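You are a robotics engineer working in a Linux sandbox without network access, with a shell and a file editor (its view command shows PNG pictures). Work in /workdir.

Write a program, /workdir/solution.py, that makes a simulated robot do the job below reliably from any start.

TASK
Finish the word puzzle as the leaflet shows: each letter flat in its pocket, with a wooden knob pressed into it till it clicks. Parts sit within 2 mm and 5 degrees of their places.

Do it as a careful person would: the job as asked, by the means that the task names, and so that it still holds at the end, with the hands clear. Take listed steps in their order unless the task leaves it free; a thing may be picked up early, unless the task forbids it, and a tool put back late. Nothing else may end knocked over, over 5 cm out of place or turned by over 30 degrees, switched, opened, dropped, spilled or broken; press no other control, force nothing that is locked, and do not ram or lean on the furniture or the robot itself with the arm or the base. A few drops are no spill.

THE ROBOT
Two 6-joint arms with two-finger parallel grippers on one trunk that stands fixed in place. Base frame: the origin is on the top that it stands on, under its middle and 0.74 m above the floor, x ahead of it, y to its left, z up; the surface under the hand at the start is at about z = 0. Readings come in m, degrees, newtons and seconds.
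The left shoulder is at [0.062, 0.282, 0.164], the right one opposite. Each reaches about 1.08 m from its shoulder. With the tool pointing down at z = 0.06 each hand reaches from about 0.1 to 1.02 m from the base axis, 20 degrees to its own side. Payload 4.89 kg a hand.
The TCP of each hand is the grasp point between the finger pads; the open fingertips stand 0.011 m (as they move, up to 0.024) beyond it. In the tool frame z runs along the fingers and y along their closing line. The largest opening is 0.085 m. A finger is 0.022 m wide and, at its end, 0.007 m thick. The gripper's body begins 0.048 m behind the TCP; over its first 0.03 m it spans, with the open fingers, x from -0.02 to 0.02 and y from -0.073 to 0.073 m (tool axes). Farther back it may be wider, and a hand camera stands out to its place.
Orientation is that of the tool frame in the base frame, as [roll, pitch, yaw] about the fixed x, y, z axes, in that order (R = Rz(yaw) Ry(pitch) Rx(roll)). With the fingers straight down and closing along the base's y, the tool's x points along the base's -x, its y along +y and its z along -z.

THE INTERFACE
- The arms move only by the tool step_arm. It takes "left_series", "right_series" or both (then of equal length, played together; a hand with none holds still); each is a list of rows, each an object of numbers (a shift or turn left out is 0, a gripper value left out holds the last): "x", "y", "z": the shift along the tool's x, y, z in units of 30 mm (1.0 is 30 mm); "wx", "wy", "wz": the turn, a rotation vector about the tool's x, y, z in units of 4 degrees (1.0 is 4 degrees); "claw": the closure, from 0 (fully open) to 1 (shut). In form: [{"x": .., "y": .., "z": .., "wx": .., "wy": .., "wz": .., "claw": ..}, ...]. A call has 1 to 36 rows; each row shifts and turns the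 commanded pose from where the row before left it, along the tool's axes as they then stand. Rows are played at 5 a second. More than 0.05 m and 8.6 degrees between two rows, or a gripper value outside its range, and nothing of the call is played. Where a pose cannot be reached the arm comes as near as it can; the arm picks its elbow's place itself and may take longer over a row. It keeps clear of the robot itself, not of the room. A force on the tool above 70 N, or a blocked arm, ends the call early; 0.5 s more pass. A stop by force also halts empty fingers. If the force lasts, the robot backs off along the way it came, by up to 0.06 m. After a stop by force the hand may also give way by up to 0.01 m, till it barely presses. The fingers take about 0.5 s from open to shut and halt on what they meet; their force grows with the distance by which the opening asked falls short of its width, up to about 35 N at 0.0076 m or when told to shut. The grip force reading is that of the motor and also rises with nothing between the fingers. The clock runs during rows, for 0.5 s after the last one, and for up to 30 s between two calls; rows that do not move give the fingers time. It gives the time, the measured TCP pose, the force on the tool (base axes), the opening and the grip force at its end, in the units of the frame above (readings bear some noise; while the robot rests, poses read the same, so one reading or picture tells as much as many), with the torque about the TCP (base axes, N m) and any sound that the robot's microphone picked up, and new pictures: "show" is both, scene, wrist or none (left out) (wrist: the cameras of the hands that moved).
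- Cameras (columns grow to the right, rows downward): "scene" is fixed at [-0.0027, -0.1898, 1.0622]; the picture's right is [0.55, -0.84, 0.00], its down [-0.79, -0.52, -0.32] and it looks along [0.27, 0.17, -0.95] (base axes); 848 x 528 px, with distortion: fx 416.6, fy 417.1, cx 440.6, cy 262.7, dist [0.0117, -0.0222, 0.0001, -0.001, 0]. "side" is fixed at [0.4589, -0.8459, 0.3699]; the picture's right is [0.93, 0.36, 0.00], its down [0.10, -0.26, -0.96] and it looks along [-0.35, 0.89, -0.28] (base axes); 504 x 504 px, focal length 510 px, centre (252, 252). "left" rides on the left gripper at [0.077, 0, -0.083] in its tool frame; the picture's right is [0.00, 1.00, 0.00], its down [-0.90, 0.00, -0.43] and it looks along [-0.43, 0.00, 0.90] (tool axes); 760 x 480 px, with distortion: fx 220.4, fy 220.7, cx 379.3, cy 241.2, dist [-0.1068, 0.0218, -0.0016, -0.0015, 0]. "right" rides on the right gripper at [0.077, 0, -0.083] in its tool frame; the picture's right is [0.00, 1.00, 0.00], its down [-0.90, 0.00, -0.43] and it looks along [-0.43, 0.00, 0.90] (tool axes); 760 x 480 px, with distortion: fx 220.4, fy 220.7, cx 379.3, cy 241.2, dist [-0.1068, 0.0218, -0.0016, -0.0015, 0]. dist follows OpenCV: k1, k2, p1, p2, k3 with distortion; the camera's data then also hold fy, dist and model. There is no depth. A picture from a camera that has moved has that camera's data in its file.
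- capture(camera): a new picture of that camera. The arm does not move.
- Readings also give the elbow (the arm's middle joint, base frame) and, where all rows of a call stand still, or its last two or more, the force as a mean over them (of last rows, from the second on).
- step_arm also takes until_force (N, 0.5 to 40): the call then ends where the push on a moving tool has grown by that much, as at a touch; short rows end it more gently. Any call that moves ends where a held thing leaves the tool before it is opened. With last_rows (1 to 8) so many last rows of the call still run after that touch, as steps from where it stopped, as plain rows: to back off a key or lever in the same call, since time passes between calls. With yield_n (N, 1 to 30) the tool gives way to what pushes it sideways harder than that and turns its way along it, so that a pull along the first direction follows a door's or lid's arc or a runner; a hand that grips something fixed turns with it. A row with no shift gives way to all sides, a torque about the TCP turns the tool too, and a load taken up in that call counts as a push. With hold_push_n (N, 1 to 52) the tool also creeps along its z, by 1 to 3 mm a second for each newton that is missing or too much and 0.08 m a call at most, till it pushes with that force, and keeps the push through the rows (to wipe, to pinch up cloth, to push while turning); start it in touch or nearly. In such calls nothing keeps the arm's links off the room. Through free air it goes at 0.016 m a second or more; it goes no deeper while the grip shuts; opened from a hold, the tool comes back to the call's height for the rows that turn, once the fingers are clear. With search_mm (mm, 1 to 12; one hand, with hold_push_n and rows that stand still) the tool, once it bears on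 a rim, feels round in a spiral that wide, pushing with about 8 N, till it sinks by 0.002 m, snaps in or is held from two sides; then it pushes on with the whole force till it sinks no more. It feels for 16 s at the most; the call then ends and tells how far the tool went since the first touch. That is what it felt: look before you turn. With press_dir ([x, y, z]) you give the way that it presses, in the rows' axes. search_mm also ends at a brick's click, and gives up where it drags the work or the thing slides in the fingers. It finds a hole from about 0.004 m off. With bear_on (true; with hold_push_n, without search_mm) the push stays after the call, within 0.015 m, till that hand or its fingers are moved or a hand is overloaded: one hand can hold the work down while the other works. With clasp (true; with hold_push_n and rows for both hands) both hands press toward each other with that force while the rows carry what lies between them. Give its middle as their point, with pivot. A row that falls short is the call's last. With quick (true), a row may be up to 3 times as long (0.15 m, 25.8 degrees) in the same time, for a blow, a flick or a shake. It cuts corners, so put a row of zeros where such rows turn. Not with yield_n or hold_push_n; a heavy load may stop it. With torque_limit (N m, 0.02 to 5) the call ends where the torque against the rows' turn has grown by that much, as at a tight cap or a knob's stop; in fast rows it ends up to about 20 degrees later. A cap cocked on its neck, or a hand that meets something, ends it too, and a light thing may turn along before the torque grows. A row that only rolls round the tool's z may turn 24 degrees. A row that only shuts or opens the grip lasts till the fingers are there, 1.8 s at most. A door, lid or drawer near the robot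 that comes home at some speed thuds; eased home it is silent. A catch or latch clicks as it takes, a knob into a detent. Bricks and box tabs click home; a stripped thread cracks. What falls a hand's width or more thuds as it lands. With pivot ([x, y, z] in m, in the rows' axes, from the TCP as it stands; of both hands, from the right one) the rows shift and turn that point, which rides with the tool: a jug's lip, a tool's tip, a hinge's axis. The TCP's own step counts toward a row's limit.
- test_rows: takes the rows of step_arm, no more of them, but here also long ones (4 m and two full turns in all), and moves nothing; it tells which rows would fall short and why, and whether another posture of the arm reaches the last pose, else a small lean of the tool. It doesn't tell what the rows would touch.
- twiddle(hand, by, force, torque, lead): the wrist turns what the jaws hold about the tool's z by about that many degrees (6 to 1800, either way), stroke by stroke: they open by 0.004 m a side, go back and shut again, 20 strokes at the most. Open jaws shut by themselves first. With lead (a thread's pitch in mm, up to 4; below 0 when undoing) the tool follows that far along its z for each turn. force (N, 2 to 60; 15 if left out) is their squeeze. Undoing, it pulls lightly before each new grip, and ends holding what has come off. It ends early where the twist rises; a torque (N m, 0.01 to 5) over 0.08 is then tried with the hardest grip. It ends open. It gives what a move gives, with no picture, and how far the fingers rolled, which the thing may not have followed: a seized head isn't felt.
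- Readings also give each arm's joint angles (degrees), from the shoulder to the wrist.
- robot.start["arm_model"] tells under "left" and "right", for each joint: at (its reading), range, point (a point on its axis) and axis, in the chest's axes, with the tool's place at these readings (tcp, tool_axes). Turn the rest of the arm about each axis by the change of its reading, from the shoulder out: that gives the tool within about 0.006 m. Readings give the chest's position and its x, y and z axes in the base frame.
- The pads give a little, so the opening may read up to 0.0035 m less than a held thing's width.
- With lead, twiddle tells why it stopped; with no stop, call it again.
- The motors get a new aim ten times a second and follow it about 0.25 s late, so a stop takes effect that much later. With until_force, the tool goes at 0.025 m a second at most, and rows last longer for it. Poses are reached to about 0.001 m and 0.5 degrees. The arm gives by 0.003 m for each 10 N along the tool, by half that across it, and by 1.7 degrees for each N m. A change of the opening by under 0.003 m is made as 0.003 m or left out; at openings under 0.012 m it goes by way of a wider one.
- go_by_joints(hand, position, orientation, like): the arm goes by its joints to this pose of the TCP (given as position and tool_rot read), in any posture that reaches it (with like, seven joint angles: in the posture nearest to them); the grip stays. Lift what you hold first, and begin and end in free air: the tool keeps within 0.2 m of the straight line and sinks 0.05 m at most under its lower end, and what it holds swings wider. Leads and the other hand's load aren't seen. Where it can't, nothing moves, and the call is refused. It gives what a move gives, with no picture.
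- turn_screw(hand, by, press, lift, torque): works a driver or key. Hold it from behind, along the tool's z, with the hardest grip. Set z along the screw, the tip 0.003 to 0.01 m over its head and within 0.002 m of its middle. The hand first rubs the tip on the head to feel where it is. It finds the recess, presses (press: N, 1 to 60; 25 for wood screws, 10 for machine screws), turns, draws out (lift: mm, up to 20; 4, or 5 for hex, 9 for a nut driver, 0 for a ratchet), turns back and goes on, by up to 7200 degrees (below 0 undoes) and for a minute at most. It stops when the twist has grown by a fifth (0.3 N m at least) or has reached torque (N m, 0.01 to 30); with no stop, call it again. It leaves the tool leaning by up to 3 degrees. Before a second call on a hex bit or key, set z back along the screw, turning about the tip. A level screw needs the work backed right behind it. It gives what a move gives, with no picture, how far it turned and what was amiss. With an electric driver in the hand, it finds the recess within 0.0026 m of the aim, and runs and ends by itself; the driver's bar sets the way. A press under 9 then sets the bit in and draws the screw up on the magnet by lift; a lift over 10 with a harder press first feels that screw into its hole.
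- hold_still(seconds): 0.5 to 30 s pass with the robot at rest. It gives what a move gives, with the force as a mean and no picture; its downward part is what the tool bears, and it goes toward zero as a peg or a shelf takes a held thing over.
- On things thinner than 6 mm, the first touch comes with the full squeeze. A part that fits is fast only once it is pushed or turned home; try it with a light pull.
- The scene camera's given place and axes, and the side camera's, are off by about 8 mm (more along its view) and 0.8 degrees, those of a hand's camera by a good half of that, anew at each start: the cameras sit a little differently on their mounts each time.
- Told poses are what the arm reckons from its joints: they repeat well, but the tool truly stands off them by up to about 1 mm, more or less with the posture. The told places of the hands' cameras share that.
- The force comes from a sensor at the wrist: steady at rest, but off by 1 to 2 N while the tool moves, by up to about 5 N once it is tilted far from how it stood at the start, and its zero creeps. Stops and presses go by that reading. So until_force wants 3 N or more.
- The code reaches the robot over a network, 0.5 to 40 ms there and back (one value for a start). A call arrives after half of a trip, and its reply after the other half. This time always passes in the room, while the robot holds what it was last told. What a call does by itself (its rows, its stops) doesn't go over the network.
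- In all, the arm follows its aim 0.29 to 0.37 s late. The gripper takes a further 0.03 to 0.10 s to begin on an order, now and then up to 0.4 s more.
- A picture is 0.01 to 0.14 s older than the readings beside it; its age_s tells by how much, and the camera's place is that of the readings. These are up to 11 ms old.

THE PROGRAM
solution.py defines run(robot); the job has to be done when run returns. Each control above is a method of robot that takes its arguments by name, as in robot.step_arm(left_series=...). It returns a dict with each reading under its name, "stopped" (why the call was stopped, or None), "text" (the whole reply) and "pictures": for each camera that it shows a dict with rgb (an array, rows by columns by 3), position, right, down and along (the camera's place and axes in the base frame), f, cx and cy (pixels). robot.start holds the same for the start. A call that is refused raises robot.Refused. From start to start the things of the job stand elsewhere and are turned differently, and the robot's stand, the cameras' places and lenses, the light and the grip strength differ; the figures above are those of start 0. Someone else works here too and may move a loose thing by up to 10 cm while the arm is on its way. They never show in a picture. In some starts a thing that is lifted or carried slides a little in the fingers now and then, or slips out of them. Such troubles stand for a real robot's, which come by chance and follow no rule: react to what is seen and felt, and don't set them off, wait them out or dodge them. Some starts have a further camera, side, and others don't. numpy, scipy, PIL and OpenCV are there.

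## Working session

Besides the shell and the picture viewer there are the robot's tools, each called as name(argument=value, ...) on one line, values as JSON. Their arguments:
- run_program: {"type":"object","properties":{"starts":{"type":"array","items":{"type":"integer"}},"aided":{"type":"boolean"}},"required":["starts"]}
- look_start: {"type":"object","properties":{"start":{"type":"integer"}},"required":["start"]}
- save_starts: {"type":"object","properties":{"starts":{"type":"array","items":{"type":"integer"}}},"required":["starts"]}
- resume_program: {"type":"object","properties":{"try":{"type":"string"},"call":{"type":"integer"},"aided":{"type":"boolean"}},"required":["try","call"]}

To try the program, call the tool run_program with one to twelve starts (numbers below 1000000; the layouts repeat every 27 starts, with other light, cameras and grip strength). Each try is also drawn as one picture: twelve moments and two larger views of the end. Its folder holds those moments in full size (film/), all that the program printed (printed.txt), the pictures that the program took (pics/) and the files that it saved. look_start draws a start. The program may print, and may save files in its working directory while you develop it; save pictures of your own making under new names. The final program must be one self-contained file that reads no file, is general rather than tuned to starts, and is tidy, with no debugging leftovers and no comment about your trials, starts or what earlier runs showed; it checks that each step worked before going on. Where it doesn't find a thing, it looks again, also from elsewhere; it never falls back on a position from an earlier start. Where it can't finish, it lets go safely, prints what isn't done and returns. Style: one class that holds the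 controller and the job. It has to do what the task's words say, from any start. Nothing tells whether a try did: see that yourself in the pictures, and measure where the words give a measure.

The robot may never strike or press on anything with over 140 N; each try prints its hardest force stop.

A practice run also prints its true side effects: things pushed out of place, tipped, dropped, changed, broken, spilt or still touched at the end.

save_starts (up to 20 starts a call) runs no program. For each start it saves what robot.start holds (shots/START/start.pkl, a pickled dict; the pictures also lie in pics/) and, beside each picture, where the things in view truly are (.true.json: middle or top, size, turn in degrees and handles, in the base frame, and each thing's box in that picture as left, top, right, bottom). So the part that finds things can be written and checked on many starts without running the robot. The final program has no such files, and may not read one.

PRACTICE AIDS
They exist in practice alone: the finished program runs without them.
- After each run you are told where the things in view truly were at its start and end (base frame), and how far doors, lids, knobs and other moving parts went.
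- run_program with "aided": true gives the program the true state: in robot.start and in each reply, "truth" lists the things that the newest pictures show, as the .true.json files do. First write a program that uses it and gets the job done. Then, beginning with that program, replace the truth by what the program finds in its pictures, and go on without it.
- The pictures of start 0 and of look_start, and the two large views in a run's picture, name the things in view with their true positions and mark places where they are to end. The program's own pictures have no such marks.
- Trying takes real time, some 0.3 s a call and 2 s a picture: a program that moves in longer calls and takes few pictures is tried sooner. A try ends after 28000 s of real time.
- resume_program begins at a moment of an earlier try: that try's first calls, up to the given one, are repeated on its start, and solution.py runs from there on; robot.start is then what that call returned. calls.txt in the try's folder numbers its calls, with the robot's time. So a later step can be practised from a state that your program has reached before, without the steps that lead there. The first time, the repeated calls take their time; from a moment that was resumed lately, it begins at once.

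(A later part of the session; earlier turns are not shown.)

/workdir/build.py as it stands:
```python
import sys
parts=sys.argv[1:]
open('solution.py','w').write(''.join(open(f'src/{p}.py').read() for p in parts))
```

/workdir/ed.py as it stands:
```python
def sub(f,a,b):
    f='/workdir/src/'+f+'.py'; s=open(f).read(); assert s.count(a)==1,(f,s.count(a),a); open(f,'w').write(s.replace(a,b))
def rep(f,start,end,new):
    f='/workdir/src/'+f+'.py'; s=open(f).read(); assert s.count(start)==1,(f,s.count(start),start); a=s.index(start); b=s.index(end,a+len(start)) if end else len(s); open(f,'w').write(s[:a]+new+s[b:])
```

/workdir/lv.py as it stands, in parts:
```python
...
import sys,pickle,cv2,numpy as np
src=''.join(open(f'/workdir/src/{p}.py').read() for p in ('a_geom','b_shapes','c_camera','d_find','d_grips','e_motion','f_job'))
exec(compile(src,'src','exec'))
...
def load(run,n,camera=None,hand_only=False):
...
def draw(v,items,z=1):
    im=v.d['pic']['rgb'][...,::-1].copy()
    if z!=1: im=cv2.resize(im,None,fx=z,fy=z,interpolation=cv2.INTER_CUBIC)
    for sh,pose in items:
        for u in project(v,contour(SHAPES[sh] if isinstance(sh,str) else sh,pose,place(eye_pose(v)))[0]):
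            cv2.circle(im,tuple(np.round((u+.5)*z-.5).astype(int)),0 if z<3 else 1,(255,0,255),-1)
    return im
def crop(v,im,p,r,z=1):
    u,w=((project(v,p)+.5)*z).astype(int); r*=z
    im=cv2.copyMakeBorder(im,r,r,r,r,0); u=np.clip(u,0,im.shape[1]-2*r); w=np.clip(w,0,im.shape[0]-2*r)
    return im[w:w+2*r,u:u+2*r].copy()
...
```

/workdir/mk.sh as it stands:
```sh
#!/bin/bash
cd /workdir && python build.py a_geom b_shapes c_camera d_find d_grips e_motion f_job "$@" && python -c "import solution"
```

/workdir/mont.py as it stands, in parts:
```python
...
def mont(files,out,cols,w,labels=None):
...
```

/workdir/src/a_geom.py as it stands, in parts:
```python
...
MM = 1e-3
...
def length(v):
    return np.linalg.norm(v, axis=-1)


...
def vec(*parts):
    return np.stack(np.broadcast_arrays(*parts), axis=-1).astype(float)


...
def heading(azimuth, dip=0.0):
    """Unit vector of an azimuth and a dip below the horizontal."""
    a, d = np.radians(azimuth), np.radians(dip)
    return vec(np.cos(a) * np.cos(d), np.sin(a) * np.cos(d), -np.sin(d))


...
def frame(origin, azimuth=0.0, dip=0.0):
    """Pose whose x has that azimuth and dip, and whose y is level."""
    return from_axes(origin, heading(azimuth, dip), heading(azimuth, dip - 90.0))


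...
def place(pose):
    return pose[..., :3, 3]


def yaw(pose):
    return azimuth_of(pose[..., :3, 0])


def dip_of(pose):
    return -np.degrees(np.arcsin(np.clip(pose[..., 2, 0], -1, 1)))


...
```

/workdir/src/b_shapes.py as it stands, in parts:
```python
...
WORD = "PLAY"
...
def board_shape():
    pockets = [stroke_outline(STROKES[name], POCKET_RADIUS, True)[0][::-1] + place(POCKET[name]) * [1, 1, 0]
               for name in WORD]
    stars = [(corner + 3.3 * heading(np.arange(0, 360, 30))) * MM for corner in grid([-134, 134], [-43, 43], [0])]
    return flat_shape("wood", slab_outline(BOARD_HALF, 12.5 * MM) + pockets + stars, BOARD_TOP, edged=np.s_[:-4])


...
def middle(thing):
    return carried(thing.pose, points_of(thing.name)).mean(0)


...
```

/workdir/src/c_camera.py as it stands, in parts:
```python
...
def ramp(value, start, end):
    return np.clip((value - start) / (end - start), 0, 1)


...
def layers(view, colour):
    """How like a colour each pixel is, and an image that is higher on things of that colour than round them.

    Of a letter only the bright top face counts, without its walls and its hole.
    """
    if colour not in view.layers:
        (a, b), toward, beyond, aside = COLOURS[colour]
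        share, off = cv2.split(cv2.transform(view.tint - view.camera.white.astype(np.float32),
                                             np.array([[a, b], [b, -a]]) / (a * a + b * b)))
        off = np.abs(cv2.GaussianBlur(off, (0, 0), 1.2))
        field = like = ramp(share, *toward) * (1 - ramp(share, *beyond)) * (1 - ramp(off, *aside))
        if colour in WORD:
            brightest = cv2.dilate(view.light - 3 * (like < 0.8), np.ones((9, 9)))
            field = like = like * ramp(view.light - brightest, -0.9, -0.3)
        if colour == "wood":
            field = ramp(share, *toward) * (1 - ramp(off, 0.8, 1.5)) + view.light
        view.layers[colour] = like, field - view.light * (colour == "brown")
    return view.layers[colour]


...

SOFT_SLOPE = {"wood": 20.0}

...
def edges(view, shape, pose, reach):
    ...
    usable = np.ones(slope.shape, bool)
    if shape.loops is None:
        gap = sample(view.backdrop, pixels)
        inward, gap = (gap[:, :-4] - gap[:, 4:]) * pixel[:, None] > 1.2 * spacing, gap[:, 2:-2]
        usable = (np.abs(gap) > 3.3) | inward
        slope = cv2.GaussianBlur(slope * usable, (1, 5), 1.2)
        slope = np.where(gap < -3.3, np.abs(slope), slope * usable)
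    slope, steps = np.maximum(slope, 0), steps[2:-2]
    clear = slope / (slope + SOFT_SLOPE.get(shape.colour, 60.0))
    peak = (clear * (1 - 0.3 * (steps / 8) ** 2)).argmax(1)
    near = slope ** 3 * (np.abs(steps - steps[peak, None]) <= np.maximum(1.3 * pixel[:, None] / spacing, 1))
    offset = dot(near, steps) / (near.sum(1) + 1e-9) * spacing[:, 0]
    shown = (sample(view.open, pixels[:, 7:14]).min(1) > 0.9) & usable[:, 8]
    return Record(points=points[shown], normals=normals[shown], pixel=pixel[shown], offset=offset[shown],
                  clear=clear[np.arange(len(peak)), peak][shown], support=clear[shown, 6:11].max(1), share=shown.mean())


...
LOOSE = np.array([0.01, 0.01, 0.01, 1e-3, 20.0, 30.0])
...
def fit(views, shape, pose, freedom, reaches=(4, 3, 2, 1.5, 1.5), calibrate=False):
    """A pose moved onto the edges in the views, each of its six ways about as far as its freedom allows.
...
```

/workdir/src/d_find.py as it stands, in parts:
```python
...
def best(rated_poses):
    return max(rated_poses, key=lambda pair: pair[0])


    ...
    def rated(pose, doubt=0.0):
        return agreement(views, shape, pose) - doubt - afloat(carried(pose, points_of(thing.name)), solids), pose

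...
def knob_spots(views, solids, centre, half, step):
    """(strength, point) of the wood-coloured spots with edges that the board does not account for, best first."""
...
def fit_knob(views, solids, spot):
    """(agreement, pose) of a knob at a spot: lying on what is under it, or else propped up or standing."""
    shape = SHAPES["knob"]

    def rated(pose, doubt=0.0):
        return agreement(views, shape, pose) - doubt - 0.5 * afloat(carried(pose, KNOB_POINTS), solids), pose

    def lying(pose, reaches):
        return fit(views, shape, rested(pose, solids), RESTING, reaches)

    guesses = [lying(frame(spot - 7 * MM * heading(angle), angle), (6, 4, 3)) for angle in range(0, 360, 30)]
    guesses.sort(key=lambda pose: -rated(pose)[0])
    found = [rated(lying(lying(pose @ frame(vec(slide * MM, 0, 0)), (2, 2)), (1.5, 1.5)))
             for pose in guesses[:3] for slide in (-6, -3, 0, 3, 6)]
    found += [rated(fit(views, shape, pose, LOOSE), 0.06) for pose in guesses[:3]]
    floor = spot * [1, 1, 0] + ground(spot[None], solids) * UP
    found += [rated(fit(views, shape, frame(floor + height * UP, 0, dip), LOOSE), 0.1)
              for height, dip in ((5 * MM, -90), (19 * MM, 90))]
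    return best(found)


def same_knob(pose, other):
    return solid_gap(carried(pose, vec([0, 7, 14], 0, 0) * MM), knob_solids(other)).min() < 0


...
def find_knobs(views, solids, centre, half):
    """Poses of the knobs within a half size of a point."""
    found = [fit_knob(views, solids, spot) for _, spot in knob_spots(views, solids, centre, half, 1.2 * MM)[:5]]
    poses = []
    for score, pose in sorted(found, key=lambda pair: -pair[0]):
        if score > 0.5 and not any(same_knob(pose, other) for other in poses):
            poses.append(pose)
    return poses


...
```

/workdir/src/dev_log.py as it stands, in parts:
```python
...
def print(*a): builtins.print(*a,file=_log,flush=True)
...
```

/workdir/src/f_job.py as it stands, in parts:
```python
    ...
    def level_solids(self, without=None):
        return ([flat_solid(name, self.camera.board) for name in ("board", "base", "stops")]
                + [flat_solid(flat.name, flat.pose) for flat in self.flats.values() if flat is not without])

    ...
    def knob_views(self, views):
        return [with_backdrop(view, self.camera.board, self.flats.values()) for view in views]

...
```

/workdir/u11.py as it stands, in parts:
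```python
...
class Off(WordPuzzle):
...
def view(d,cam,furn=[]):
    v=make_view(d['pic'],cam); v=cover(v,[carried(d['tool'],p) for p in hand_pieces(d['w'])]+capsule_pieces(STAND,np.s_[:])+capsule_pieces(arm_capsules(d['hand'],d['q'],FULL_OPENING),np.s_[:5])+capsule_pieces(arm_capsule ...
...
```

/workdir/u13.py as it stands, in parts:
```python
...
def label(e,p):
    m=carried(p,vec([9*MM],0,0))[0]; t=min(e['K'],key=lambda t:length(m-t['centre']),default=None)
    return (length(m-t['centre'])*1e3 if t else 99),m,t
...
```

View /workdir/v/a.png

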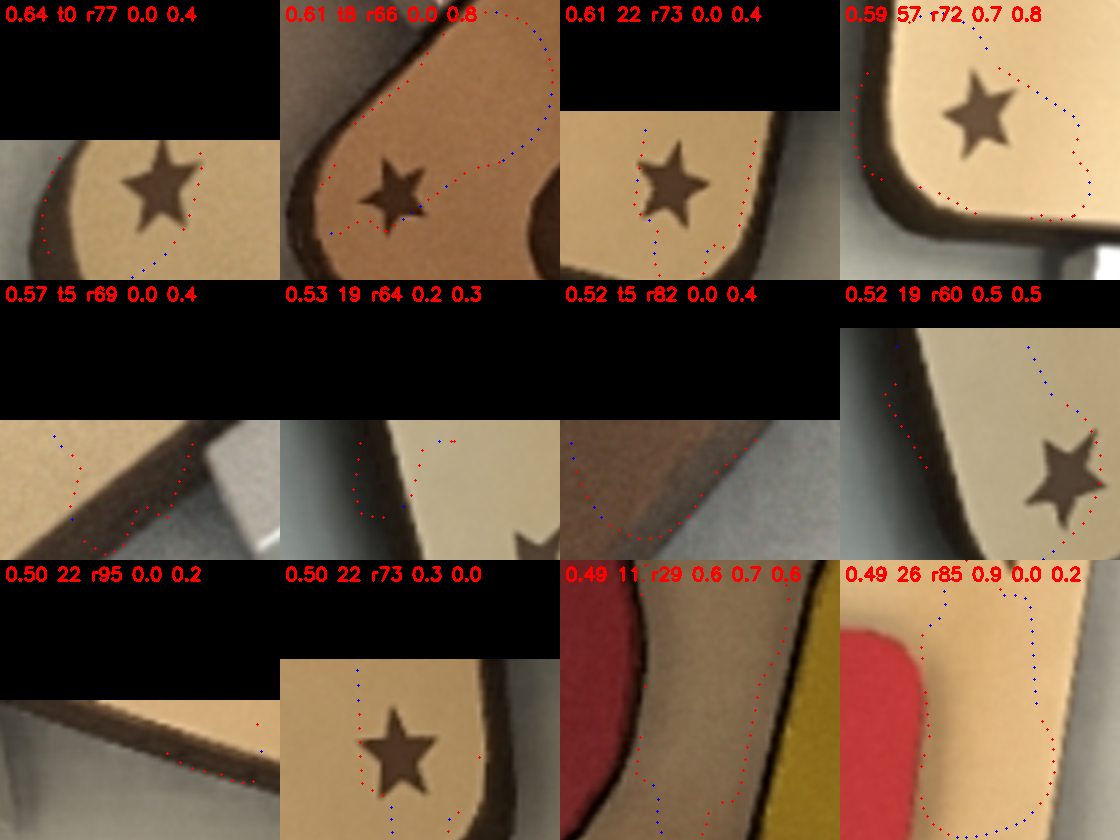

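```bash
cd /workdir && cat > e4.py <<'EOF'
from ed import *
sub('b_shapes','(corner + 3.3 * heading','(corner + 5.5 * heading')
sub('c_camera','''        if colour in WORD:
            brightest = cv2.dilate(view.light - 3 * (like < 0.8), np.ones((9, 9)))
            field = like = like * ramp(view.light - brightest, -0.9, -0.3)
        if colour == "wood":
''','''        shade = cv2.dilate(view.light - 3 * (like < 0.8), np.ones((9, 9) if colour in WORD else (21, 21))) - view.light
        if colour in WORD:
            field = like = like * ramp(shade, 0.9, 0.3)
        if colour == "wood":
            like = like * ramp(shade, 1.3, 0.8)
''')
sub('c_camera','SOFT_SLOPE = {"wood": 20.0}','SOFT_SLOPE = {"wood": 30.0}')
sub('c_camera','clear = slope / (slope + SOFT_SLOPE.get(shape.colour, 60.0))','clear = slope / np.hypot(slope, 1.7 * SOFT_SLOPE.get(shape.colour, 60.0))')
EOF
cat ed.py; cp -r src src_bak3
```

```text
def sub(f,a,b):
    f='/workdir/src/'+f+'.py'; s=open(f).read(); assert s.count(a)==1,(f,s.count(a),a); open(f,'w').write(s.replace(a,b))
def rep(f,start,end,new):
    f='/workdir/src/'+f+'.py'; s=open(f).read(); assert s.count(start)==1,(f,s.count(start),start); a=s.index(start); b=s.index(end,a+len(start)) if end else len(s); open(f,'w').write(s[:a]+new+s[b:])
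```

```bash
cd /workdir && sed -i "s|clear = slope / np.hypot(slope, 1.7 \* SOFT_SLOPE.get(shape.colour, 60.0))|clear = slope ** 2 / (slope ** 2 + SOFT_SLOPE.get(shape.colour, 60.0) ** 2)|" e4.py && python e4.py && export OMP_NUM_THREADS=1 && time (python u12.py 0 & python u12.py 1; wait) && python u13.py
```

```text
('015_start1', [86, 87, 88]) F 0.56 z7 r37 err322 [592. 457.   7.]
('015_start2', [154, 155, 156]) F 0.94 z7 r74 err394 [590. 277.   7.]
('015_start26', [44, 45, 46]) F 0.53 z18 r12 err53 [263. 182.  18.]
('015_start3', [37, 38, 39]) F 0.58 z18 r35 err27 [185. 199.  18.]
('012_start22', [14, 15]) F 0.78 z18 r99 err99 [170.  -9.  18.]
('015_start0', [31, 32, 33]) F 0.78 z18 r6 err7 [257.  34.  18.]
('015_start1', [106, 107, 108]) F 0.51 z18 r43 err92 [308.  93.  18.]
('015_start1', [141, 142, 143]) F 0.52 z18 r37 err37 [303. 111.  18.]
('015_start26', [64, 65, 66]) F 0.52 z18 r22 err52 [262. 180.  18.]
267 155 20
true low [[0.75, 17.93, 1.81, 1.81], [0.7, 6.63, 87.51, 1.63]]
real	3m10.206s
user	5m55.569s
sys	0m3.048s
```

```bash
cd /workdir && python - <<'EOF'
from ed import *
sub('d_find','''        if score > 0.5 and not any(same_knob(pose, other) for other in poses):''','''        doubt = 0.25 * ramp(length((place(pose) - centre)[:2]), 0.045, 0.08)
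        if score - doubt > 0.62 and not any(same_knob(pose, other) for other in poses):''')
EOF
cat > u17.py <<'EOF'
from u13 import *
C=pickle.load(open('cands_0.pkl','rb'))+pickle.load(open('cands_1.pkl','rb'))
for e in C:
    for k in e['knobs']:
        if k.fresh:
            err,m,t=label(e,k.pose)
            if 2.3<err<20: print(e['key'],'err %.1f'%err,(m-t['centre'])*1e3,'z',m[2]*1e3,'yaw %.0f dip %.0f'%(yaw(k.pose),dip_of(k.pose)),t['yaw'],t['tilt'],[round(s,2) for s,p in e['cands'] if label(e,p)[0]<15])
EOF
python u17.py
```

```text
('015_start3', [28, 29, 30]) err 2.8 [ 2.36  0.58 -1.36] z 21.64251305991262 yaw 107 dip 10 -139.0 83 [np.float64(0.97), np.float64(0.4)]
('015_start3', [37, 38, 39]) err 3.7 [ 0.28  3.73 -0.18] z 18.824898157084625 yaw 129 dip 20 30.0 90 [np.float64(0.78)]
('015_start3', [55, 56, 57]) err 2.5 [ 2.33  0.76 -0.33] z 6.670003325605104 yaw -61 dip 7 31.0 83 [np.float64(1.0)]
('015_start3', [74, 75, 76]) err 2.6 [ 2.28  1.2  -0.14] z 6.855051051226921 yaw -62 dip 7 30.0 83 [np.float64(1.0)]
('015_start0', [31, 32, 33]) err 6.8 [ 5.26 -4.25 -0.28] z 17.721950870984713 yaw -58 dip 7 72.0 83 [np.float64(0.78)]
('015_start1', [141, 142, 143]) err 2.4 [0.77 2.28 0.46] z 27.455594621779206 yaw 87 dip 87 -16.0 3 []
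('015_start3', [60, 61, 62]) err 2.7 [ 2.37  1.29 -0.12] z 6.880064665545976 yaw -61 dip 7 30.0 83 [np.float64(1.0)]
('015_start3', [69, 70, 71]) err 2.4 [1.99 0.54 1.13] z 7.133713821410854 yaw -61 dip 7 30.0 83 [np.float64(1.0)]
```

```bash
cd /workdir && cat > u18.py <<'EOF'
from u13 import *
C=pickle.load(open('cands_0.pkl','rb'))+pickle.load(open('cands_1.pkl','rb'))
ims=[]
for key in (('015_start0',[31,32,33]),('015_start3',[37,38,39])):
    e=[e for e in C if e['key']==key][0]; V=[load(key[0],n,e['camera']) for n in key[1]]
    k=[k for k in e['knobs'] if k.fresh][0]
    ims+=[crop(v,draw(v,[('knob',k.pose)],4),middle(k),38,4) for v in V]
mont(ims,'v/a.png',3,304)
EOF
python u18.py
```

```text
(no output)
```

View /workdir/v/a.png

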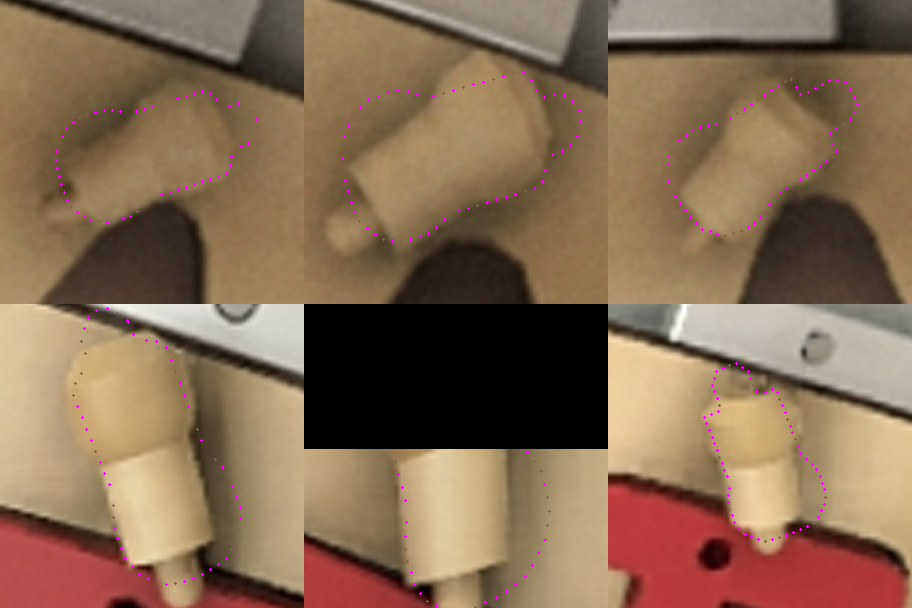

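```bash
cd /workdir && python - <<'EOF'
from ed import *
rep('d_find','''    guesses = [lying(frame(spot - 7''','''    found += [rated(fit(views, shape, pose, LOOSE), 0.06)''','''    def slid(pose):
        return [rated(lying(lying(pose @ frame(vec(slide * MM, 0, 0)), (2, 2)), (1.5, 1.5))) for slide in (-6, -3, 0, 3, 6)]

    guesses = [lying(frame(spot - 7 * MM * heading(angle), angle), (6, 4, 3)) for angle in range(0, 360, 30)]
    guesses.sort(key=lambda pose: -rated(pose)[0])
    found = [result for pose in guesses[:3] for result in slid(pose)]
    if 0.45 < best(found)[0] < 0.95:
        found += [result for turn in (168, 180, 192)
                  for result in slid(best(found)[1] @ frame(vec(7 * MM, 0, 0), turn) @ frame(vec(-7 * MM, 0, 0)))]
''')
EOF
cat > u19.py <<'EOF'
from u13 import *
C=pickle.load(open('cands_0.pkl','rb'))+pickle.load(open('cands_1.pkl','rb'))
ims=[]
for key in (('015_start0',[31,32,33]),('015_start3',[37,38,39])):
    e=[e for e in C if e['key']==key][0]; V=[load(key[0],n,e['camera']) for n in key[1]]
    o=Off(e['camera']); o.flats=e['flats']; W=o.knob_views(V)
    k=[k for k in e['knobs'] if k.fresh][0]
    for _,spot in knob_spots(W,o.level_solids(),e['c'],.065,1.2*MM)[:2]:
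        sc,p=fit_knob(W,o.level_solids(),spot); print(sc,label(e,p)[0],yaw(p),dip_of(p))
        if label(e,p)[0]<10: ims+=[crop(v,draw(v,[('knob',p)],4),middle(k),38,4) for v in V]
mont(ims,'v/a.png',6,200)
EOF
python u19.py
```

```text
0.9119258249438601 2.0300714223661673 137.89547991184128 7.6304404849620475
0.405601264746814 66.73826917327268 -95.06696062113686 3.2475500391903327
0.9274436930476174 1.6303210842278868 -60.53751633014842 0.7846071681272381
0.5768314820217288 26.807792172589423 169.05615239312522 6.9862938382964686
```

```bash
cd /workdir && ./mk.sh dev_log
```

```text
(no output)
```

run_program(starts=[0,1,2,3,4,5,6,7,8,9,10,11], aided=true)

```text
start 0: the program ran to its end; ended at 639 s after 406 calls; force stops 0; side effects: none; picture: runs/020_start0/film.png
truly, at the start (base frame, m): red letter middle [0.056, -0.127, 0.006], turned 134.0 degrees; yellow letter middle [0.122, 0.298, 0.006], turned 174.0 degrees; green letter middle [0.353, 0.335, 0.006], turned -172.0 degrees; blue letter middle [0.395, -0.107, 0.006], turned -153.0 degrees; wooden knob middle [0.253, 0.038, 0.017], turned 72.0 degrees; wooden knob middle [0.11, 0.151, 0.006], turned 54.0 degrees; wooden knob middle [0.325, -0.259, 0.006], turned -73.0 degrees; wooden knob middle [0.193, 0.104, 0.013], turned -26.0 degrees; leaflet middle [0.564, 0.132, 0.133], turned -87.0 degrees; white supply box middle [0.56, -0.47, 0.05], turned -92.0 degrees; brown supply box middle [0.57, 0.58, 0.05], turned -85.0 degrees; brown supply box middle [0.31, -0.44, 0.028], turned -94.0 degrees
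truly, at the end (base frame, m): red letter middle [0.216, 0.159, 0.011], turned -90.0 degrees; yellow letter middle [0.215, 0.094, 0.011], turned -90.0 degrees; green letter middle [0.216, 0.028, 0.011], turned -90.0 degrees; blue letter middle [0.215, -0.035, 0.011], turned -90.0 degrees; wooden knob middle [0.207, 0.108, 0.024], turned -89.0 degrees; wooden knob middle [0.23, 0.028, 0.024], turned 180.0 degrees; wooden knob middle [0.215, -0.035, 0.024], turned 30.0 degrees; wooden knob middle [0.21, 0.174, 0.024], turned 0.0 degrees; puzzle board middle [0.215, 0.06, 0.006], turned -90.0 degrees; knob block middle [0.335, 0.06, 0.009], turned -90.0 degrees; leaflet middle [0.564, 0.132, 0.133], turned -87.0 degrees
done PLAY t 638.5 pics 93 cpu 47

start 1: the program ran to its end; ended at 655 s after 423 calls; force stops 0; side effects: none; picture: runs/020_start1/film.png
truly, at the start (base frame, m): red letter middle [0.113, -0.002, 0.006], turned 92.0 degrees; yellow letter middle [0.456, 0.186, 0.006], turned 177.0 degrees; green letter middle [0.445, 0.444, 0.006], turned 171.0 degrees; blue letter middle [0.342, -0.01, 0.006], turned -152.0 degrees; wooden knob middle [0.23, 0.002, 0.006], turned -126.0 degrees; wooden knob middle [0.154, 0.325, 0.006], turned -108.0 degrees; wooden knob middle [0.243, 0.166, 0.016], turned -32.0 degrees; wooden knob middle [0.271, 0.448, 0.006], turned -148.0 degrees; leaflet middle [0.629, 0.234, 0.133], turned -98.0 degrees; knob block middle [0.385, 0.21, 0.009], turned -90.0 degrees; white supply box middle [0.35, 0.71, 0.028], turned -87.0 degrees; puzzle board middle [0.265, 0.21, 0.006], turned -90.0 degrees; brown supply box middle [0.62, 0.73, 0.05], turned -85.0 degrees; brown supply box middle [0.36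, -0.29, 0.028], turned -94.0 degrees
truly, at the end (base frame, m): red letter middle [0.266, 0.307, 0.011], turned -90.0 degrees; yellow letter middle [0.266, 0.244, 0.011], turned -90.0 degrees; green letter middle [0.266, 0.177, 0.011], turned -90.0 degrees; blue letter middle [0.265, 0.114, 0.011], turned -90.0 degrees; wooden knob middle [0.26, 0.322, 0.024], turned -74.0 degrees; wooden knob middle [0.279, 0.178, 0.024], turned -75.0 degrees; wooden knob middle [0.258, 0.258, 0.024], turned -77.0 degrees; wooden knob middle [0.265, 0.114, 0.024], turned 15.0 degrees; puzzle board middle [0.265, 0.209, 0.006], turned -90.0 degrees; knob block middle [0.385, 0.21, 0.009], turned -90.0 degrees; leaflet middle [0.629, 0.234, 0.133], turned -98.0 degrees
done PLAY t 654.7 pics 93 cpu 51

start 2: the program ran to its end; ended at 858 s after 569 calls; force stops 0; side effects: none; picture: runs/020_start2/film.png
truly, at the start (base frame, m): red letter middle [0.046, -0.095, 0.006], turned -77.0 degrees; yellow letter middle [0.083, 0.203, 0.006], turned 25.0 degrees; green letter middle [0.287, 0.325, 0.006], turned 72.0 degrees; blue letter middle [0.378, -0.126, 0.006], turned -7.0 degrees; wooden knob middle [0.103, -0.118, 0.006], turned -122.0 degrees; wooden knob middle [0.365, 0.214, 0.006], turned -136.0 degrees; wooden knob middle [0.399, 0.043, 0.006], turned -82.0 degrees; wooden knob middle [0.399, 0.141, 0.006], turned -26.0 degrees; leaflet middle [0.572, 0.09, 0.133], turned -83.0 degrees; brown supply box middle [0.57, 0.58, 0.05], turned -85.0 degrees; knob block middle [0.335, 0.06, 0.009], turned -90.0 degrees
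truly, at the end (base frame, m): red letter middle [0.215, 0.159, 0.011], turned -90.0 degrees; yellow letter middle [0.215, 0.097, 0.011], turned -90.0 degrees; green letter middle [0.216, 0.029, 0.011], turned -90.0 degrees; blue letter middle [0.215, -0.034, 0.011], turned -90.0 degrees; wooden knob middle [0.209, 0.173, 0.024], turned -105.0 degrees; wooden knob middle [0.207, 0.111, 0.024], turned 31.0 degrees; wooden knob middle [0.215, -0.034, 0.024], turned 0.0 degrees; wooden knob middle [0.23, 0.029, 0.024], turned 105.0 degrees; puzzle board middle [0.215, 0.061, 0.006], turned -90.0 degrees; knob block middle [0.335, 0.06, 0.009], turned -90.0 degrees; leaflet middle [0.572, 0.09, 0.133], turned -83.0 degrees
done PLAY t 858.2 pics 108 cpu 59

start 3: the program ran to its end; ended at 797 s after 551 calls; force stops 0; side effects: none; picture: runs/020_start3/film.png
truly, at the start (base frame, m): red letter middle [0.257, -0.151, 0.006], turned -160.0 degrees; yellow letter middle [0.08, 0.091, 0.006], turned 55.0 degrees; green letter middle [0.277, 0.281, 0.006], turned 115.0 degrees; blue letter middle [0.363, -0.173, 0.006], turned 82.0 degrees; wooden knob middle [0.405, 0.19, 0.006], turned 147.0 degrees; wooden knob middle [0.166, -0.187, 0.006], turned -50.0 degrees; wooden knob middle [0.408, 0.036, 0.006], turned 40.0 degrees; wooden knob middle [0.331, 0.214, 0.006], turned -31.0 degrees; leaflet middle [0.585, 0.008, 0.133], turned -98.0 degrees; brown supply box middle [0.57, 0.58, 0.05], turned -85.0 degrees; white supply box middle [0.3, 0.56, 0.028], turned -87.0 degrees; knob block middle [0.375, 0.063, 0.009], turned -85.0 degrees; white supply box middle [0.56, -0.47, 0.05], turned -92.0 degrees
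truly, at the end (base frame, m): red letter middle [0.214, 0.157, 0.011], turned -90.0 degrees; yellow letter middle [0.215, 0.095, 0.011], turned -90.0 degrees; green letter middle [0.214, 0.028, 0.011], turned -89.0 degrees; blue letter middle [0.215, -0.036, 0.011], turned -90.0 degrees; wooden knob middle [0.215, -0.036, 0.024], turned 59.0 degrees; wooden knob middle [0.208, 0.172, 0.024], turned -74.0 degrees; wooden knob middle [0.207, 0.109, 0.024], turned 135.0 degrees; wooden knob middle [0.228, 0.029, 0.024], turned -1.0 degrees; puzzle board middle [0.214, 0.06, 0.006], turned -90.0 degrees; knob block middle [0.375, 0.063, 0.009], turned -85.0 degrees; leaflet middle [0.587, 0.008, 0.133], turned -97.0 degrees
done PLAY t 796.9 pics 112 cpu 42

start 4: the program ran to its end; ended at 762 s after 487 calls; force stops 0; side effects: none; picture: runs/020_start4/film.png
truly, at the start (base frame, m): red letter middle [0.259, -0.113, 0.006], turned 102.0 degrees; yellow letter middle [0.196, 0.461, 0.006], turned 108.0 degrees; green letter middle [0.354, 0.317, 0.006], turned -32.0 degrees; blue letter middle [0.462, 0.043, 0.006], turned -151.0 degrees; wooden knob middle [0.453, 0.234, 0.006], turned -125.0 degrees; wooden knob middle [0.427, 0.385, 0.006], turned -44.0 degrees; wooden knob middle [0.197, -0.072, 0.006], turned -159.0 degrees; wooden knob middle [0.423, 0.076, 0.006], turned 11.0 degrees; leaflet middle [0.663, 0.113, 0.133], turned -91.0 degrees; brown supply box middle [0.62, 0.63, 0.05], turned -85.0 degrees; knob block middle [0.388, 0.076, 0.009], turned -96.0 degrees; white supply box middle [0.35, 0.61, 0.028], turned -87.0 degrees; puzzle board middle [0.265, 0.11, 0.006], turned -90.0 degrees
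truly, at the end (base frame, m): red letter middle [0.264, 0.21, 0.011], turned -90.0 degrees; yellow letter middle [0.264, 0.146, 0.011], turned -89.0 degrees; green letter middle [0.264, 0.078, 0.011], turned -90.0 degrees; blue letter middle [0.264, 0.015, 0.011], turned -90.0 degrees; wooden knob middle [0.278, 0.079, 0.024], turned 103.0 degrees; wooden knob middle [0.256, 0.16, 0.024], turned 60.0 degrees; wooden knob middle [0.258, 0.225, 0.024], turned -60.0 degrees; wooden knob middle [0.264, 0.015, 0.024], turned 88.0 degrees; puzzle board middle [0.264, 0.111, 0.006], turned -90.0 degrees; knob block middle [0.388, 0.076, 0.009], turned -96.0 degrees; leaflet middle [0.663, 0.113, 0.133], turned -91.0 degrees
done PLAY t 762.3 pics 112 cpu 49

start 5: the program ran to its end; ended at 646 s after 439 calls; force stops 0; side effects: none; picture: runs/020_start5/film.png
truly, at the start (base frame, m): red letter middle [0.146, -0.111, 0.006], turned -101.0 degrees; yellow letter middle [0.381, 0.225, 0.006], turned -93.0 degrees; green letter middle [0.284, 0.407, 0.006], turned 63.0 degrees; blue letter middle [0.292, -0.069, 0.006], turned -128.0 degrees; wooden knob middle [0.039, 0.257, 0.006], turned 169.0 degrees; wooden knob middle [0.112, 0.314, 0.006], turned -146.0 degrees; wooden knob middle [0.199, 0.128, 0.018], turned -20.0 degrees; wooden knob middle [0.048, 0.122, 0.006], turned -170.0 degrees; brown supply box middle [0.52, 0.63, 0.05], turned -85.0 degrees; leaflet middle [0.553, 0.093, 0.133], turned -92.0 degrees; knob block middle [0.285, 0.11, 0.009], turned -90.0 degrees; white supply box middle [0.25, 0.61, 0.028], turned -87.0 degrees; puzzle board middle [0.165, 0.11, 0.006], turned -90.0 degrees
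truly, at the end (base frame, m): red letter middle [0.166, 0.208, 0.011], turned -90.0 degrees; yellow letter middle [0.165, 0.145, 0.011], turned -91.0 degrees; green letter middle [0.164, 0.078, 0.011], turned -90.0 degrees; blue letter middle [0.164, 0.014, 0.011], turned -91.0 degrees; wooden knob middle [0.178, 0.078, 0.024], turned 121.0 degrees; wooden knob middle [0.164, 0.014, 0.025], turned 90.0 degrees; wooden knob middle [0.159, 0.223, 0.024], turned 30.0 degrees; wooden knob middle [0.157, 0.159, 0.024], turned 0.0 degrees; puzzle board middle [0.165, 0.11, 0.006], turned -90.0 degrees; knob block middle [0.285, 0.11, 0.009], turned -90.0 degrees; leaflet middle [0.553, 0.093, 0.133], turned -92.0 degrees
done PLAY t 646.2 pics 91 cpu 40

start 6: the program ran to its end; ended at 989 s after 642 calls; force stops 0; side effects: none; picture: runs/020_start6/film.png
truly, at the start (base frame, m): red letter middle [0.283, -0.185, 0.006], turned 97.0 degrees; yellow letter middle [0.195, 0.411, 0.006], turned 102.0 degrees; green letter middle [0.302, 0.325, 0.006], turned -41.0 degrees; blue letter middle [0.428, -0.054, 0.006], turned 76.0 degrees; wooden knob middle [0.193, 0.052, 0.006], turned -79.0 degrees; wooden knob middle [0.222, -0.144, 0.006], turned 113.0 degrees; wooden knob middle [0.208, -0.068, 0.006], turned -173.0 degrees; wooden knob middle [0.371, -0.049, 0.006], turned 36.0 degrees; brown supply box middle [0.62, 0.63, 0.05], turned -85.0 degrees; leaflet middle [0.632, 0.093, 0.133], turned -92.0 degrees; knob block middle [0.385, 0.11, 0.009], turned -90.0 degrees; white supply box middle [0.35, 0.61, 0.028], turned -87.0 degrees; puzzle board middle [0.265, 0.11, 0.006], turned -90.0 degrees
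truly, at the end (base frame, m): red letter middle [0.265, 0.209, 0.011], turned -90.0 degrees; yellow letter middle [0.265, 0.145, 0.011], turned -90.0 degrees; green letter middle [0.264, 0.079, 0.011], turned -89.0 degrees; blue letter middle [0.264, 0.015, 0.011], turned -90.0 degrees; wooden knob middle [0.278, 0.079, 0.024], turned -165.0 degrees; wooden knob middle [0.259, 0.224, 0.024], turned -60.0 degrees; wooden knob middle [0.257, 0.159, 0.024], turned -75.0 degrees; wooden knob middle [0.264, 0.015, 0.024], turned -45.0 degrees; puzzle board middle [0.264, 0.111, 0.006], turned -90.0 degrees; knob block middle [0.385, 0.11, 0.009], turned -90.0 degrees; leaflet middle [0.632, 0.093, 0.133], turned -92.0 degrees
done PLAY t 988.5 pics 123 cpu 64

start 7: the program ran to its end; ended at 1511 s after 990 calls; force stops 0; side effects: none; picture: runs/020_start7/film.png
truly, at the start (base frame, m): red letter middle [0.367, -0.044, 0.006], turned 11.0 degrees; yellow letter middle [0.371, 0.131, 0.006], turned 19.0 degrees; green letter middle [0.34, 0.261, 0.006], turned 49.0 degrees; blue letter middle [0.265, -0.223, 0.006], turned 36.0 degrees; wooden knob middle [0.088, 0.17, 0.006], turned 155.0 degrees; wooden knob middle [0.294, -0.138, 0.006], turned 11.0 degrees; wooden knob middle [0.076, -0.175, 0.006], turned 134.0 degrees; wooden knob middle [0.214, 0.129, 0.017], turned -174.0 degrees; leaflet middle [0.534, 0.109, 0.133], turned -93.0 degrees; brown supply box middle [0.52, 0.58, 0.05], turned -85.0 degrees; white supply box middle [0.25, 0.56, 0.028], turned -87.0 degrees; knob block middle [0.285, 0.06, 0.009], turned -90.0 degrees
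truly, at the end (base frame, m): red letter middle [0.165, 0.157, 0.011], turned -89.0 degrees; yellow letter middle [0.164, 0.095, 0.011], turned -90.0 degrees; green letter middle [0.164, 0.027, 0.011], turned -91.0 degrees; blue letter middle [0.163, -0.037, 0.011], turned -90.0 degrees; wooden knob middle [0.157, 0.109, 0.024], turned 14.0 degrees; wooden knob middle [0.046, -0.028, 0.007], turned -17.0 degrees; wooden knob middle [0.178, 0.027, 0.024], turned -61.0 degrees; wooden knob middle [0.159, 0.172, 0.024], turned 85.0 degrees; puzzle board middle [0.164, 0.059, 0.006], turned -90.0 degrees; knob block middle [0.285, 0.06, 0.009], turned -90.0 degrees
done PLA t 1511.5 pics 250 cpu 105

start 8: the program ran to its end; ended at 1229 s after 846 calls; force stops 0; side effects: none; picture: runs/020_start8/film.png
truly, at the start (base frame, m): red letter middle [0.308, -0.064, 0.006], turned -98.0 degrees; yellow letter middle [0.428, 0.408, 0.006], turned -86.0 degrees; green letter middle [0.215, 0.396, 0.006], turned 162.0 degrees; blue letter middle [0.415, 0.031, 0.006], turned 168.0 degrees; wooden knob middle [0.158, 0.057, 0.006], turned -136.0 degrees; wooden knob middle [0.158, 0.298, 0.006], turned 10.0 degrees; wooden knob middle [0.171, 0.219, 0.006], turned 129.0 degrees; wooden knob middle [0.387, 0.205, 0.006], turned -164.0 degrees; leaflet middle [0.627, 0.079, 0.133], turned -97.0 degrees; white supply box middle [0.35, 0.66, 0.028], turned -87.0 degrees; brown supply box middle [0.62, 0.68, 0.05], turned -85.0 degrees; knob block middle [0.413, 0.181, 0.009], turned -102.0 degrees; puzzle board middle [0.265, 0.16, 0.006], turned -90.0 degrees; brown supply box middle [0.36, -0.34, 0.028], turned -94.0 degrees
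truly, at the end (base frame, m): red letter middle [0.265, 0.259, 0.011], turned -90.0 degrees; yellow letter middle [0.265, 0.196, 0.011], turned -91.0 degrees; green letter middle [0.264, 0.129, 0.011], turned -90.0 degrees; blue letter middle [0.263, 0.064, 0.011], turned -90.0 degrees; wooden knob middle [0.259, 0.274, 0.024], turned 164.0 degrees; wooden knob middle [0.278, 0.129, 0.024], turned 150.0 degrees; wooden knob middle [0.257, 0.21, 0.024], turned 104.0 degrees; wooden knob middle [0.264, 0.064, 0.024], turned 14.0 degrees; puzzle board middle [0.264, 0.16, 0.006], turned -90.0 degrees; knob block middle [0.413, 0.181, 0.009], turned -102.0 degrees; leaflet middle [0.627, 0.079, 0.133], turned -97.0 degrees
done PLAY t 1229.3 pics 157 cpu 67

start 9: the program ran to its end; ended at 895 s after 586 calls; force stops 0; side effects: none; picture: runs/020_start9/film.png
truly, at the start (base frame, m): red letter middle [0.091, -0.169, 0.006], turned -148.0 degrees; yellow letter middle [0.164, 0.304, 0.006], turned -176.0 degrees; green letter middle [0.385, 0.241, 0.006], turned 102.0 degrees; blue letter middle [0.426, -0.157, 0.006], turned -46.0 degrees; wooden knob middle [0.167, 0.101, 0.018], turned 101.0 degrees; wooden knob middle [0.317, -0.248, 0.006], turned -81.0 degrees; wooden knob middle [0.326, -0.184, 0.006], turned 78.0 degrees; wooden knob middle [0.344, -0.27, 0.006], turned -78.0 degrees; leaflet middle [0.555, 0.128, 0.133], turned -89.0 degrees; white supply box middle [0.56, -0.47, 0.05], turned -92.0 degrees; brown supply box middle [0.57, 0.58, 0.05], turned -85.0 degrees; brown supply box middle [0.31, -0.44, 0.028], turned -94.0 degrees; knob block middle [0.335, 0.06, 0.009], turned -90.0 degrees; white supply box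 middle [0.3, 0.56, 0.028], turned -87.0 degrees
truly, at the end (base frame, m): red letter middle [0.214, 0.158, 0.011], turned -90.0 degrees; yellow letter middle [0.216, 0.095, 0.011], turned -90.0 degrees; green letter middle [0.215, 0.028, 0.011], turned -90.0 degrees; blue letter middle [0.215, -0.037, 0.011], turned -90.0 degrees; wooden knob middle [0.208, 0.173, 0.024], turned 139.0 degrees; wooden knob middle [0.215, -0.036, 0.024], turned -91.0 degrees; wooden knob middle [0.208, 0.109, 0.024], turned -61.0 degrees; wooden knob middle [0.229, 0.028, 0.024], turned 13.0 degrees; puzzle board middle [0.215, 0.06, 0.006], turned -90.0 degrees; knob block middle [0.335, 0.06, 0.009], turned -90.0 degrees; leaflet middle [0.555, 0.128, 0.133], turned -89.0 degrees
done PLAY t 894.9 pics 126 cpu 54

start 10: the program ran to its end; ended at 905 s after 583 calls; force stops 0; side effects: none; picture: runs/020_start10/film.png
truly, at the start (base frame, m): red letter middle [0.118, 0.076, 0.006], turned -68.0 degrees; yellow letter middle [0.287, 0.556, 0.006], turned -98.0 degrees; green letter middle [0.479, 0.334, 0.006], turned 79.0 degrees; blue letter middle [0.44, 0.001, 0.006], turned 174.0 degrees; wooden knob middle [0.316, 0.035, 0.006], turned -129.0 degrees; wooden knob middle [0.424, 0.17, 0.006], turned 77.0 degrees; wooden knob middle [0.172, 0.412, 0.006], turned 144.0 degrees; wooden knob middle [0.385, 0.446, 0.006], turned 171.0 degrees; white supply box middle [0.35, 0.71, 0.028], turned -87.0 degrees; brown supply box middle [0.62, 0.73, 0.05], turned -85.0 degrees; knob block middle [0.385, 0.21, 0.009], turned -90.0 degrees; leaflet middle [0.662, 0.285, 0.133], turned -89.0 degrees; puzzle board middle [0.265, 0.21, 0.006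], turned -90.0 degrees; brown supply box middle [0.36, -0.29, 0.028], turned -94.0 degrees; white supply box middle [0.61, -0.32, 0.05], turned -92.0 degrees
truly, at the end (base frame, m): red letter middle [0.266, 0.307, 0.011], turned -89.0 degrees; yellow letter middle [0.265, 0.245, 0.011], turned -90.0 degrees; green letter middle [0.266, 0.177, 0.011], turned -90.0 degrees; blue letter middle [0.265, 0.114, 0.011], turned -90.0 degrees; wooden knob middle [0.256, 0.259, 0.024], turned 166.0 degrees; wooden knob middle [0.26, 0.322, 0.024], turned -59.0 degrees; wooden knob middle [0.265, 0.114, 0.024], turned 60.0 degrees; wooden knob middle [0.28, 0.177, 0.024], turned 120.0 degrees; puzzle board middle [0.265, 0.21, 0.006], turned -90.0 degrees; knob block middle [0.385, 0.21, 0.009], turned -90.0 degrees
done PLAY t 905.1 pics 134 cpu 59

start 11: the program ran to its end; ended at 757 s after 511 calls; force stops 0; side effects: none; picture: runs/020_start11/film.png
truly, at the start (base frame, m): red letter middle [0.098, 0.017, 0.006], turned 162.0 degrees; yellow letter middle [0.091, 0.29, 0.006], turned -153.0 degrees; green letter middle [0.078, 0.177, 0.006], turned -80.0 degrees; blue letter middle [0.218, -0.138, 0.006], turned 26.0 degrees; wooden knob middle [0.29, 0.033, 0.006], turned -145.0 degrees; wooden knob middle [0.118, 0.283, 0.017], turned 35.0 degrees; wooden knob middle [0.305, 0.23, 0.006], turned 127.0 degrees; wooden knob middle [0.098, 0.211, 0.006], turned -90.0 degrees; leaflet middle [0.561, 0.087, 0.133], turned -100.0 degrees; knob block middle [0.335, 0.11, 0.009], turned -90.0 degrees; white supply box middle [0.3, 0.61, 0.028], turned -87.0 degrees; brown supply box middle [0.57, 0.63, 0.05], turned -85.0 degrees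; puzzle board middle [0.215, 0.11, 0.006], turned -90.0 degrees
truly, at the end (base frame, m): red letter middle [0.215, 0.207, 0.011], turned -90.0 degrees; yellow letter middle [0.215, 0.144, 0.011], turned -89.0 degrees; green letter middle [0.216, 0.077, 0.011], turned -90.0 degrees; blue letter middle [0.216, 0.012, 0.011], turned -90.0 degrees; wooden knob middle [0.216, 0.012, 0.024], turned 11.0 degrees; wooden knob middle [0.23, 0.077, 0.024], turned 75.0 degrees; wooden knob middle [0.209, 0.222, 0.024], turned 74.0 degrees; wooden knob middle [0.207, 0.158, 0.024], turned 120.0 degrees; puzzle board middle [0.215, 0.109, 0.006], turned -90.0 degrees; knob block middle [0.335, 0.11, 0.009], turned -90.0 degrees; leaflet middle [0.561, 0.087, 0.133], turned -100.0 degrees; white supply box middle [0.3, 0.61, 0.028], turned -87.0 degrees
done PLAY t 757.1 pics 101 cpu 63
```

```bash
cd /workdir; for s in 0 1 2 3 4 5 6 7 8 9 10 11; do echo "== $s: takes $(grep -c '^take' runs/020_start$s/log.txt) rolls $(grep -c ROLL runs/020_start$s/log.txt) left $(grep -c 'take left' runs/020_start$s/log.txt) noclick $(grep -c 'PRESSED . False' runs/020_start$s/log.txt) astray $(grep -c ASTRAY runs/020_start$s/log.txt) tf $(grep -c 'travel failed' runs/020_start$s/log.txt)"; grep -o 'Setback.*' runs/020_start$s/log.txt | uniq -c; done
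```

```text
== 0: takes 11 rolls 0 left 0 noclick 0 astray 3 tf 0
      1 Setback at the L: the grip is not the one planned.
== 1: takes 11 rolls 0 left 0 noclick 0 astray 2 tf 0
== 2: takes 12 rolls 0 left 0 noclick 0 astray 2 tf 0
      1 Setback at the P: a part has slipped out.
      1 Setback at the P: the P does not go into its pocket.
      1 Setback at the Y: the peg does not find the hole of the Y.
== 3: takes 12 rolls 0 left 0 noclick 0 astray 1 tf 0
      2 Setback at the A: the A does not go into its pocket.
== 4: takes 11 rolls 0 left 0 noclick 0 astray 2 tf 0
      1 Setback at the A: the A does not go into its pocket.
== 5: takes 11 rolls 0 left 0 noclick 0 astray 1 tf 0
== 6: takes 13 rolls 0 left 0 noclick 0 astray 0 tf 0
      2 Setback at the A: the A does not go into its pocket.
      1 Setback at the A: the peg does not find the hole of the A.
== 7: takes 27 rolls 0 left 3 noclick 0 astray 10 tf 2
      1 Setback at the P: the arm did not get where it was going.
      1 Setback at the L: a part is not where it was.
      4 Setback at the A: the A does not go into its pocket.
      1 Setback at the Y: the arm did not get where it was going.
      1 Setback at the Y: no grip can be had on a part.
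      5 Setback at the Y: the hand was held up on its way down.
      2 Setback at the Y: no grip can be had on a part.
      4 Setback at the Y: the hand was held up on its way down.
== 8: takes 16 rolls 0 left 0 noclick 0 astray 2 tf 0
      1 Setback at the L: the peg does not find the hole of the L.
      4 Setback at the A: the A does not go into its pocket.
== 9: takes 12 rolls 0 left 0 noclick 0 astray 0 tf 0
      2 Setback at the A: the A does not go into its pocket.
== 10: takes 21 rolls 0 left 0 noclick 0 astray 6 tf 1
      3 Setback at the L: the grip is not the one planned.
      7 Setback at the Y: a part is not where it was.
      1 Setback at the Y: the peg does not find the hole of the Y.
== 11: takes 11 rolls 0 left 0 noclick 0 astray 2 tf 0
      1 Setback at the Y: the knob does not go home in the Y.
```

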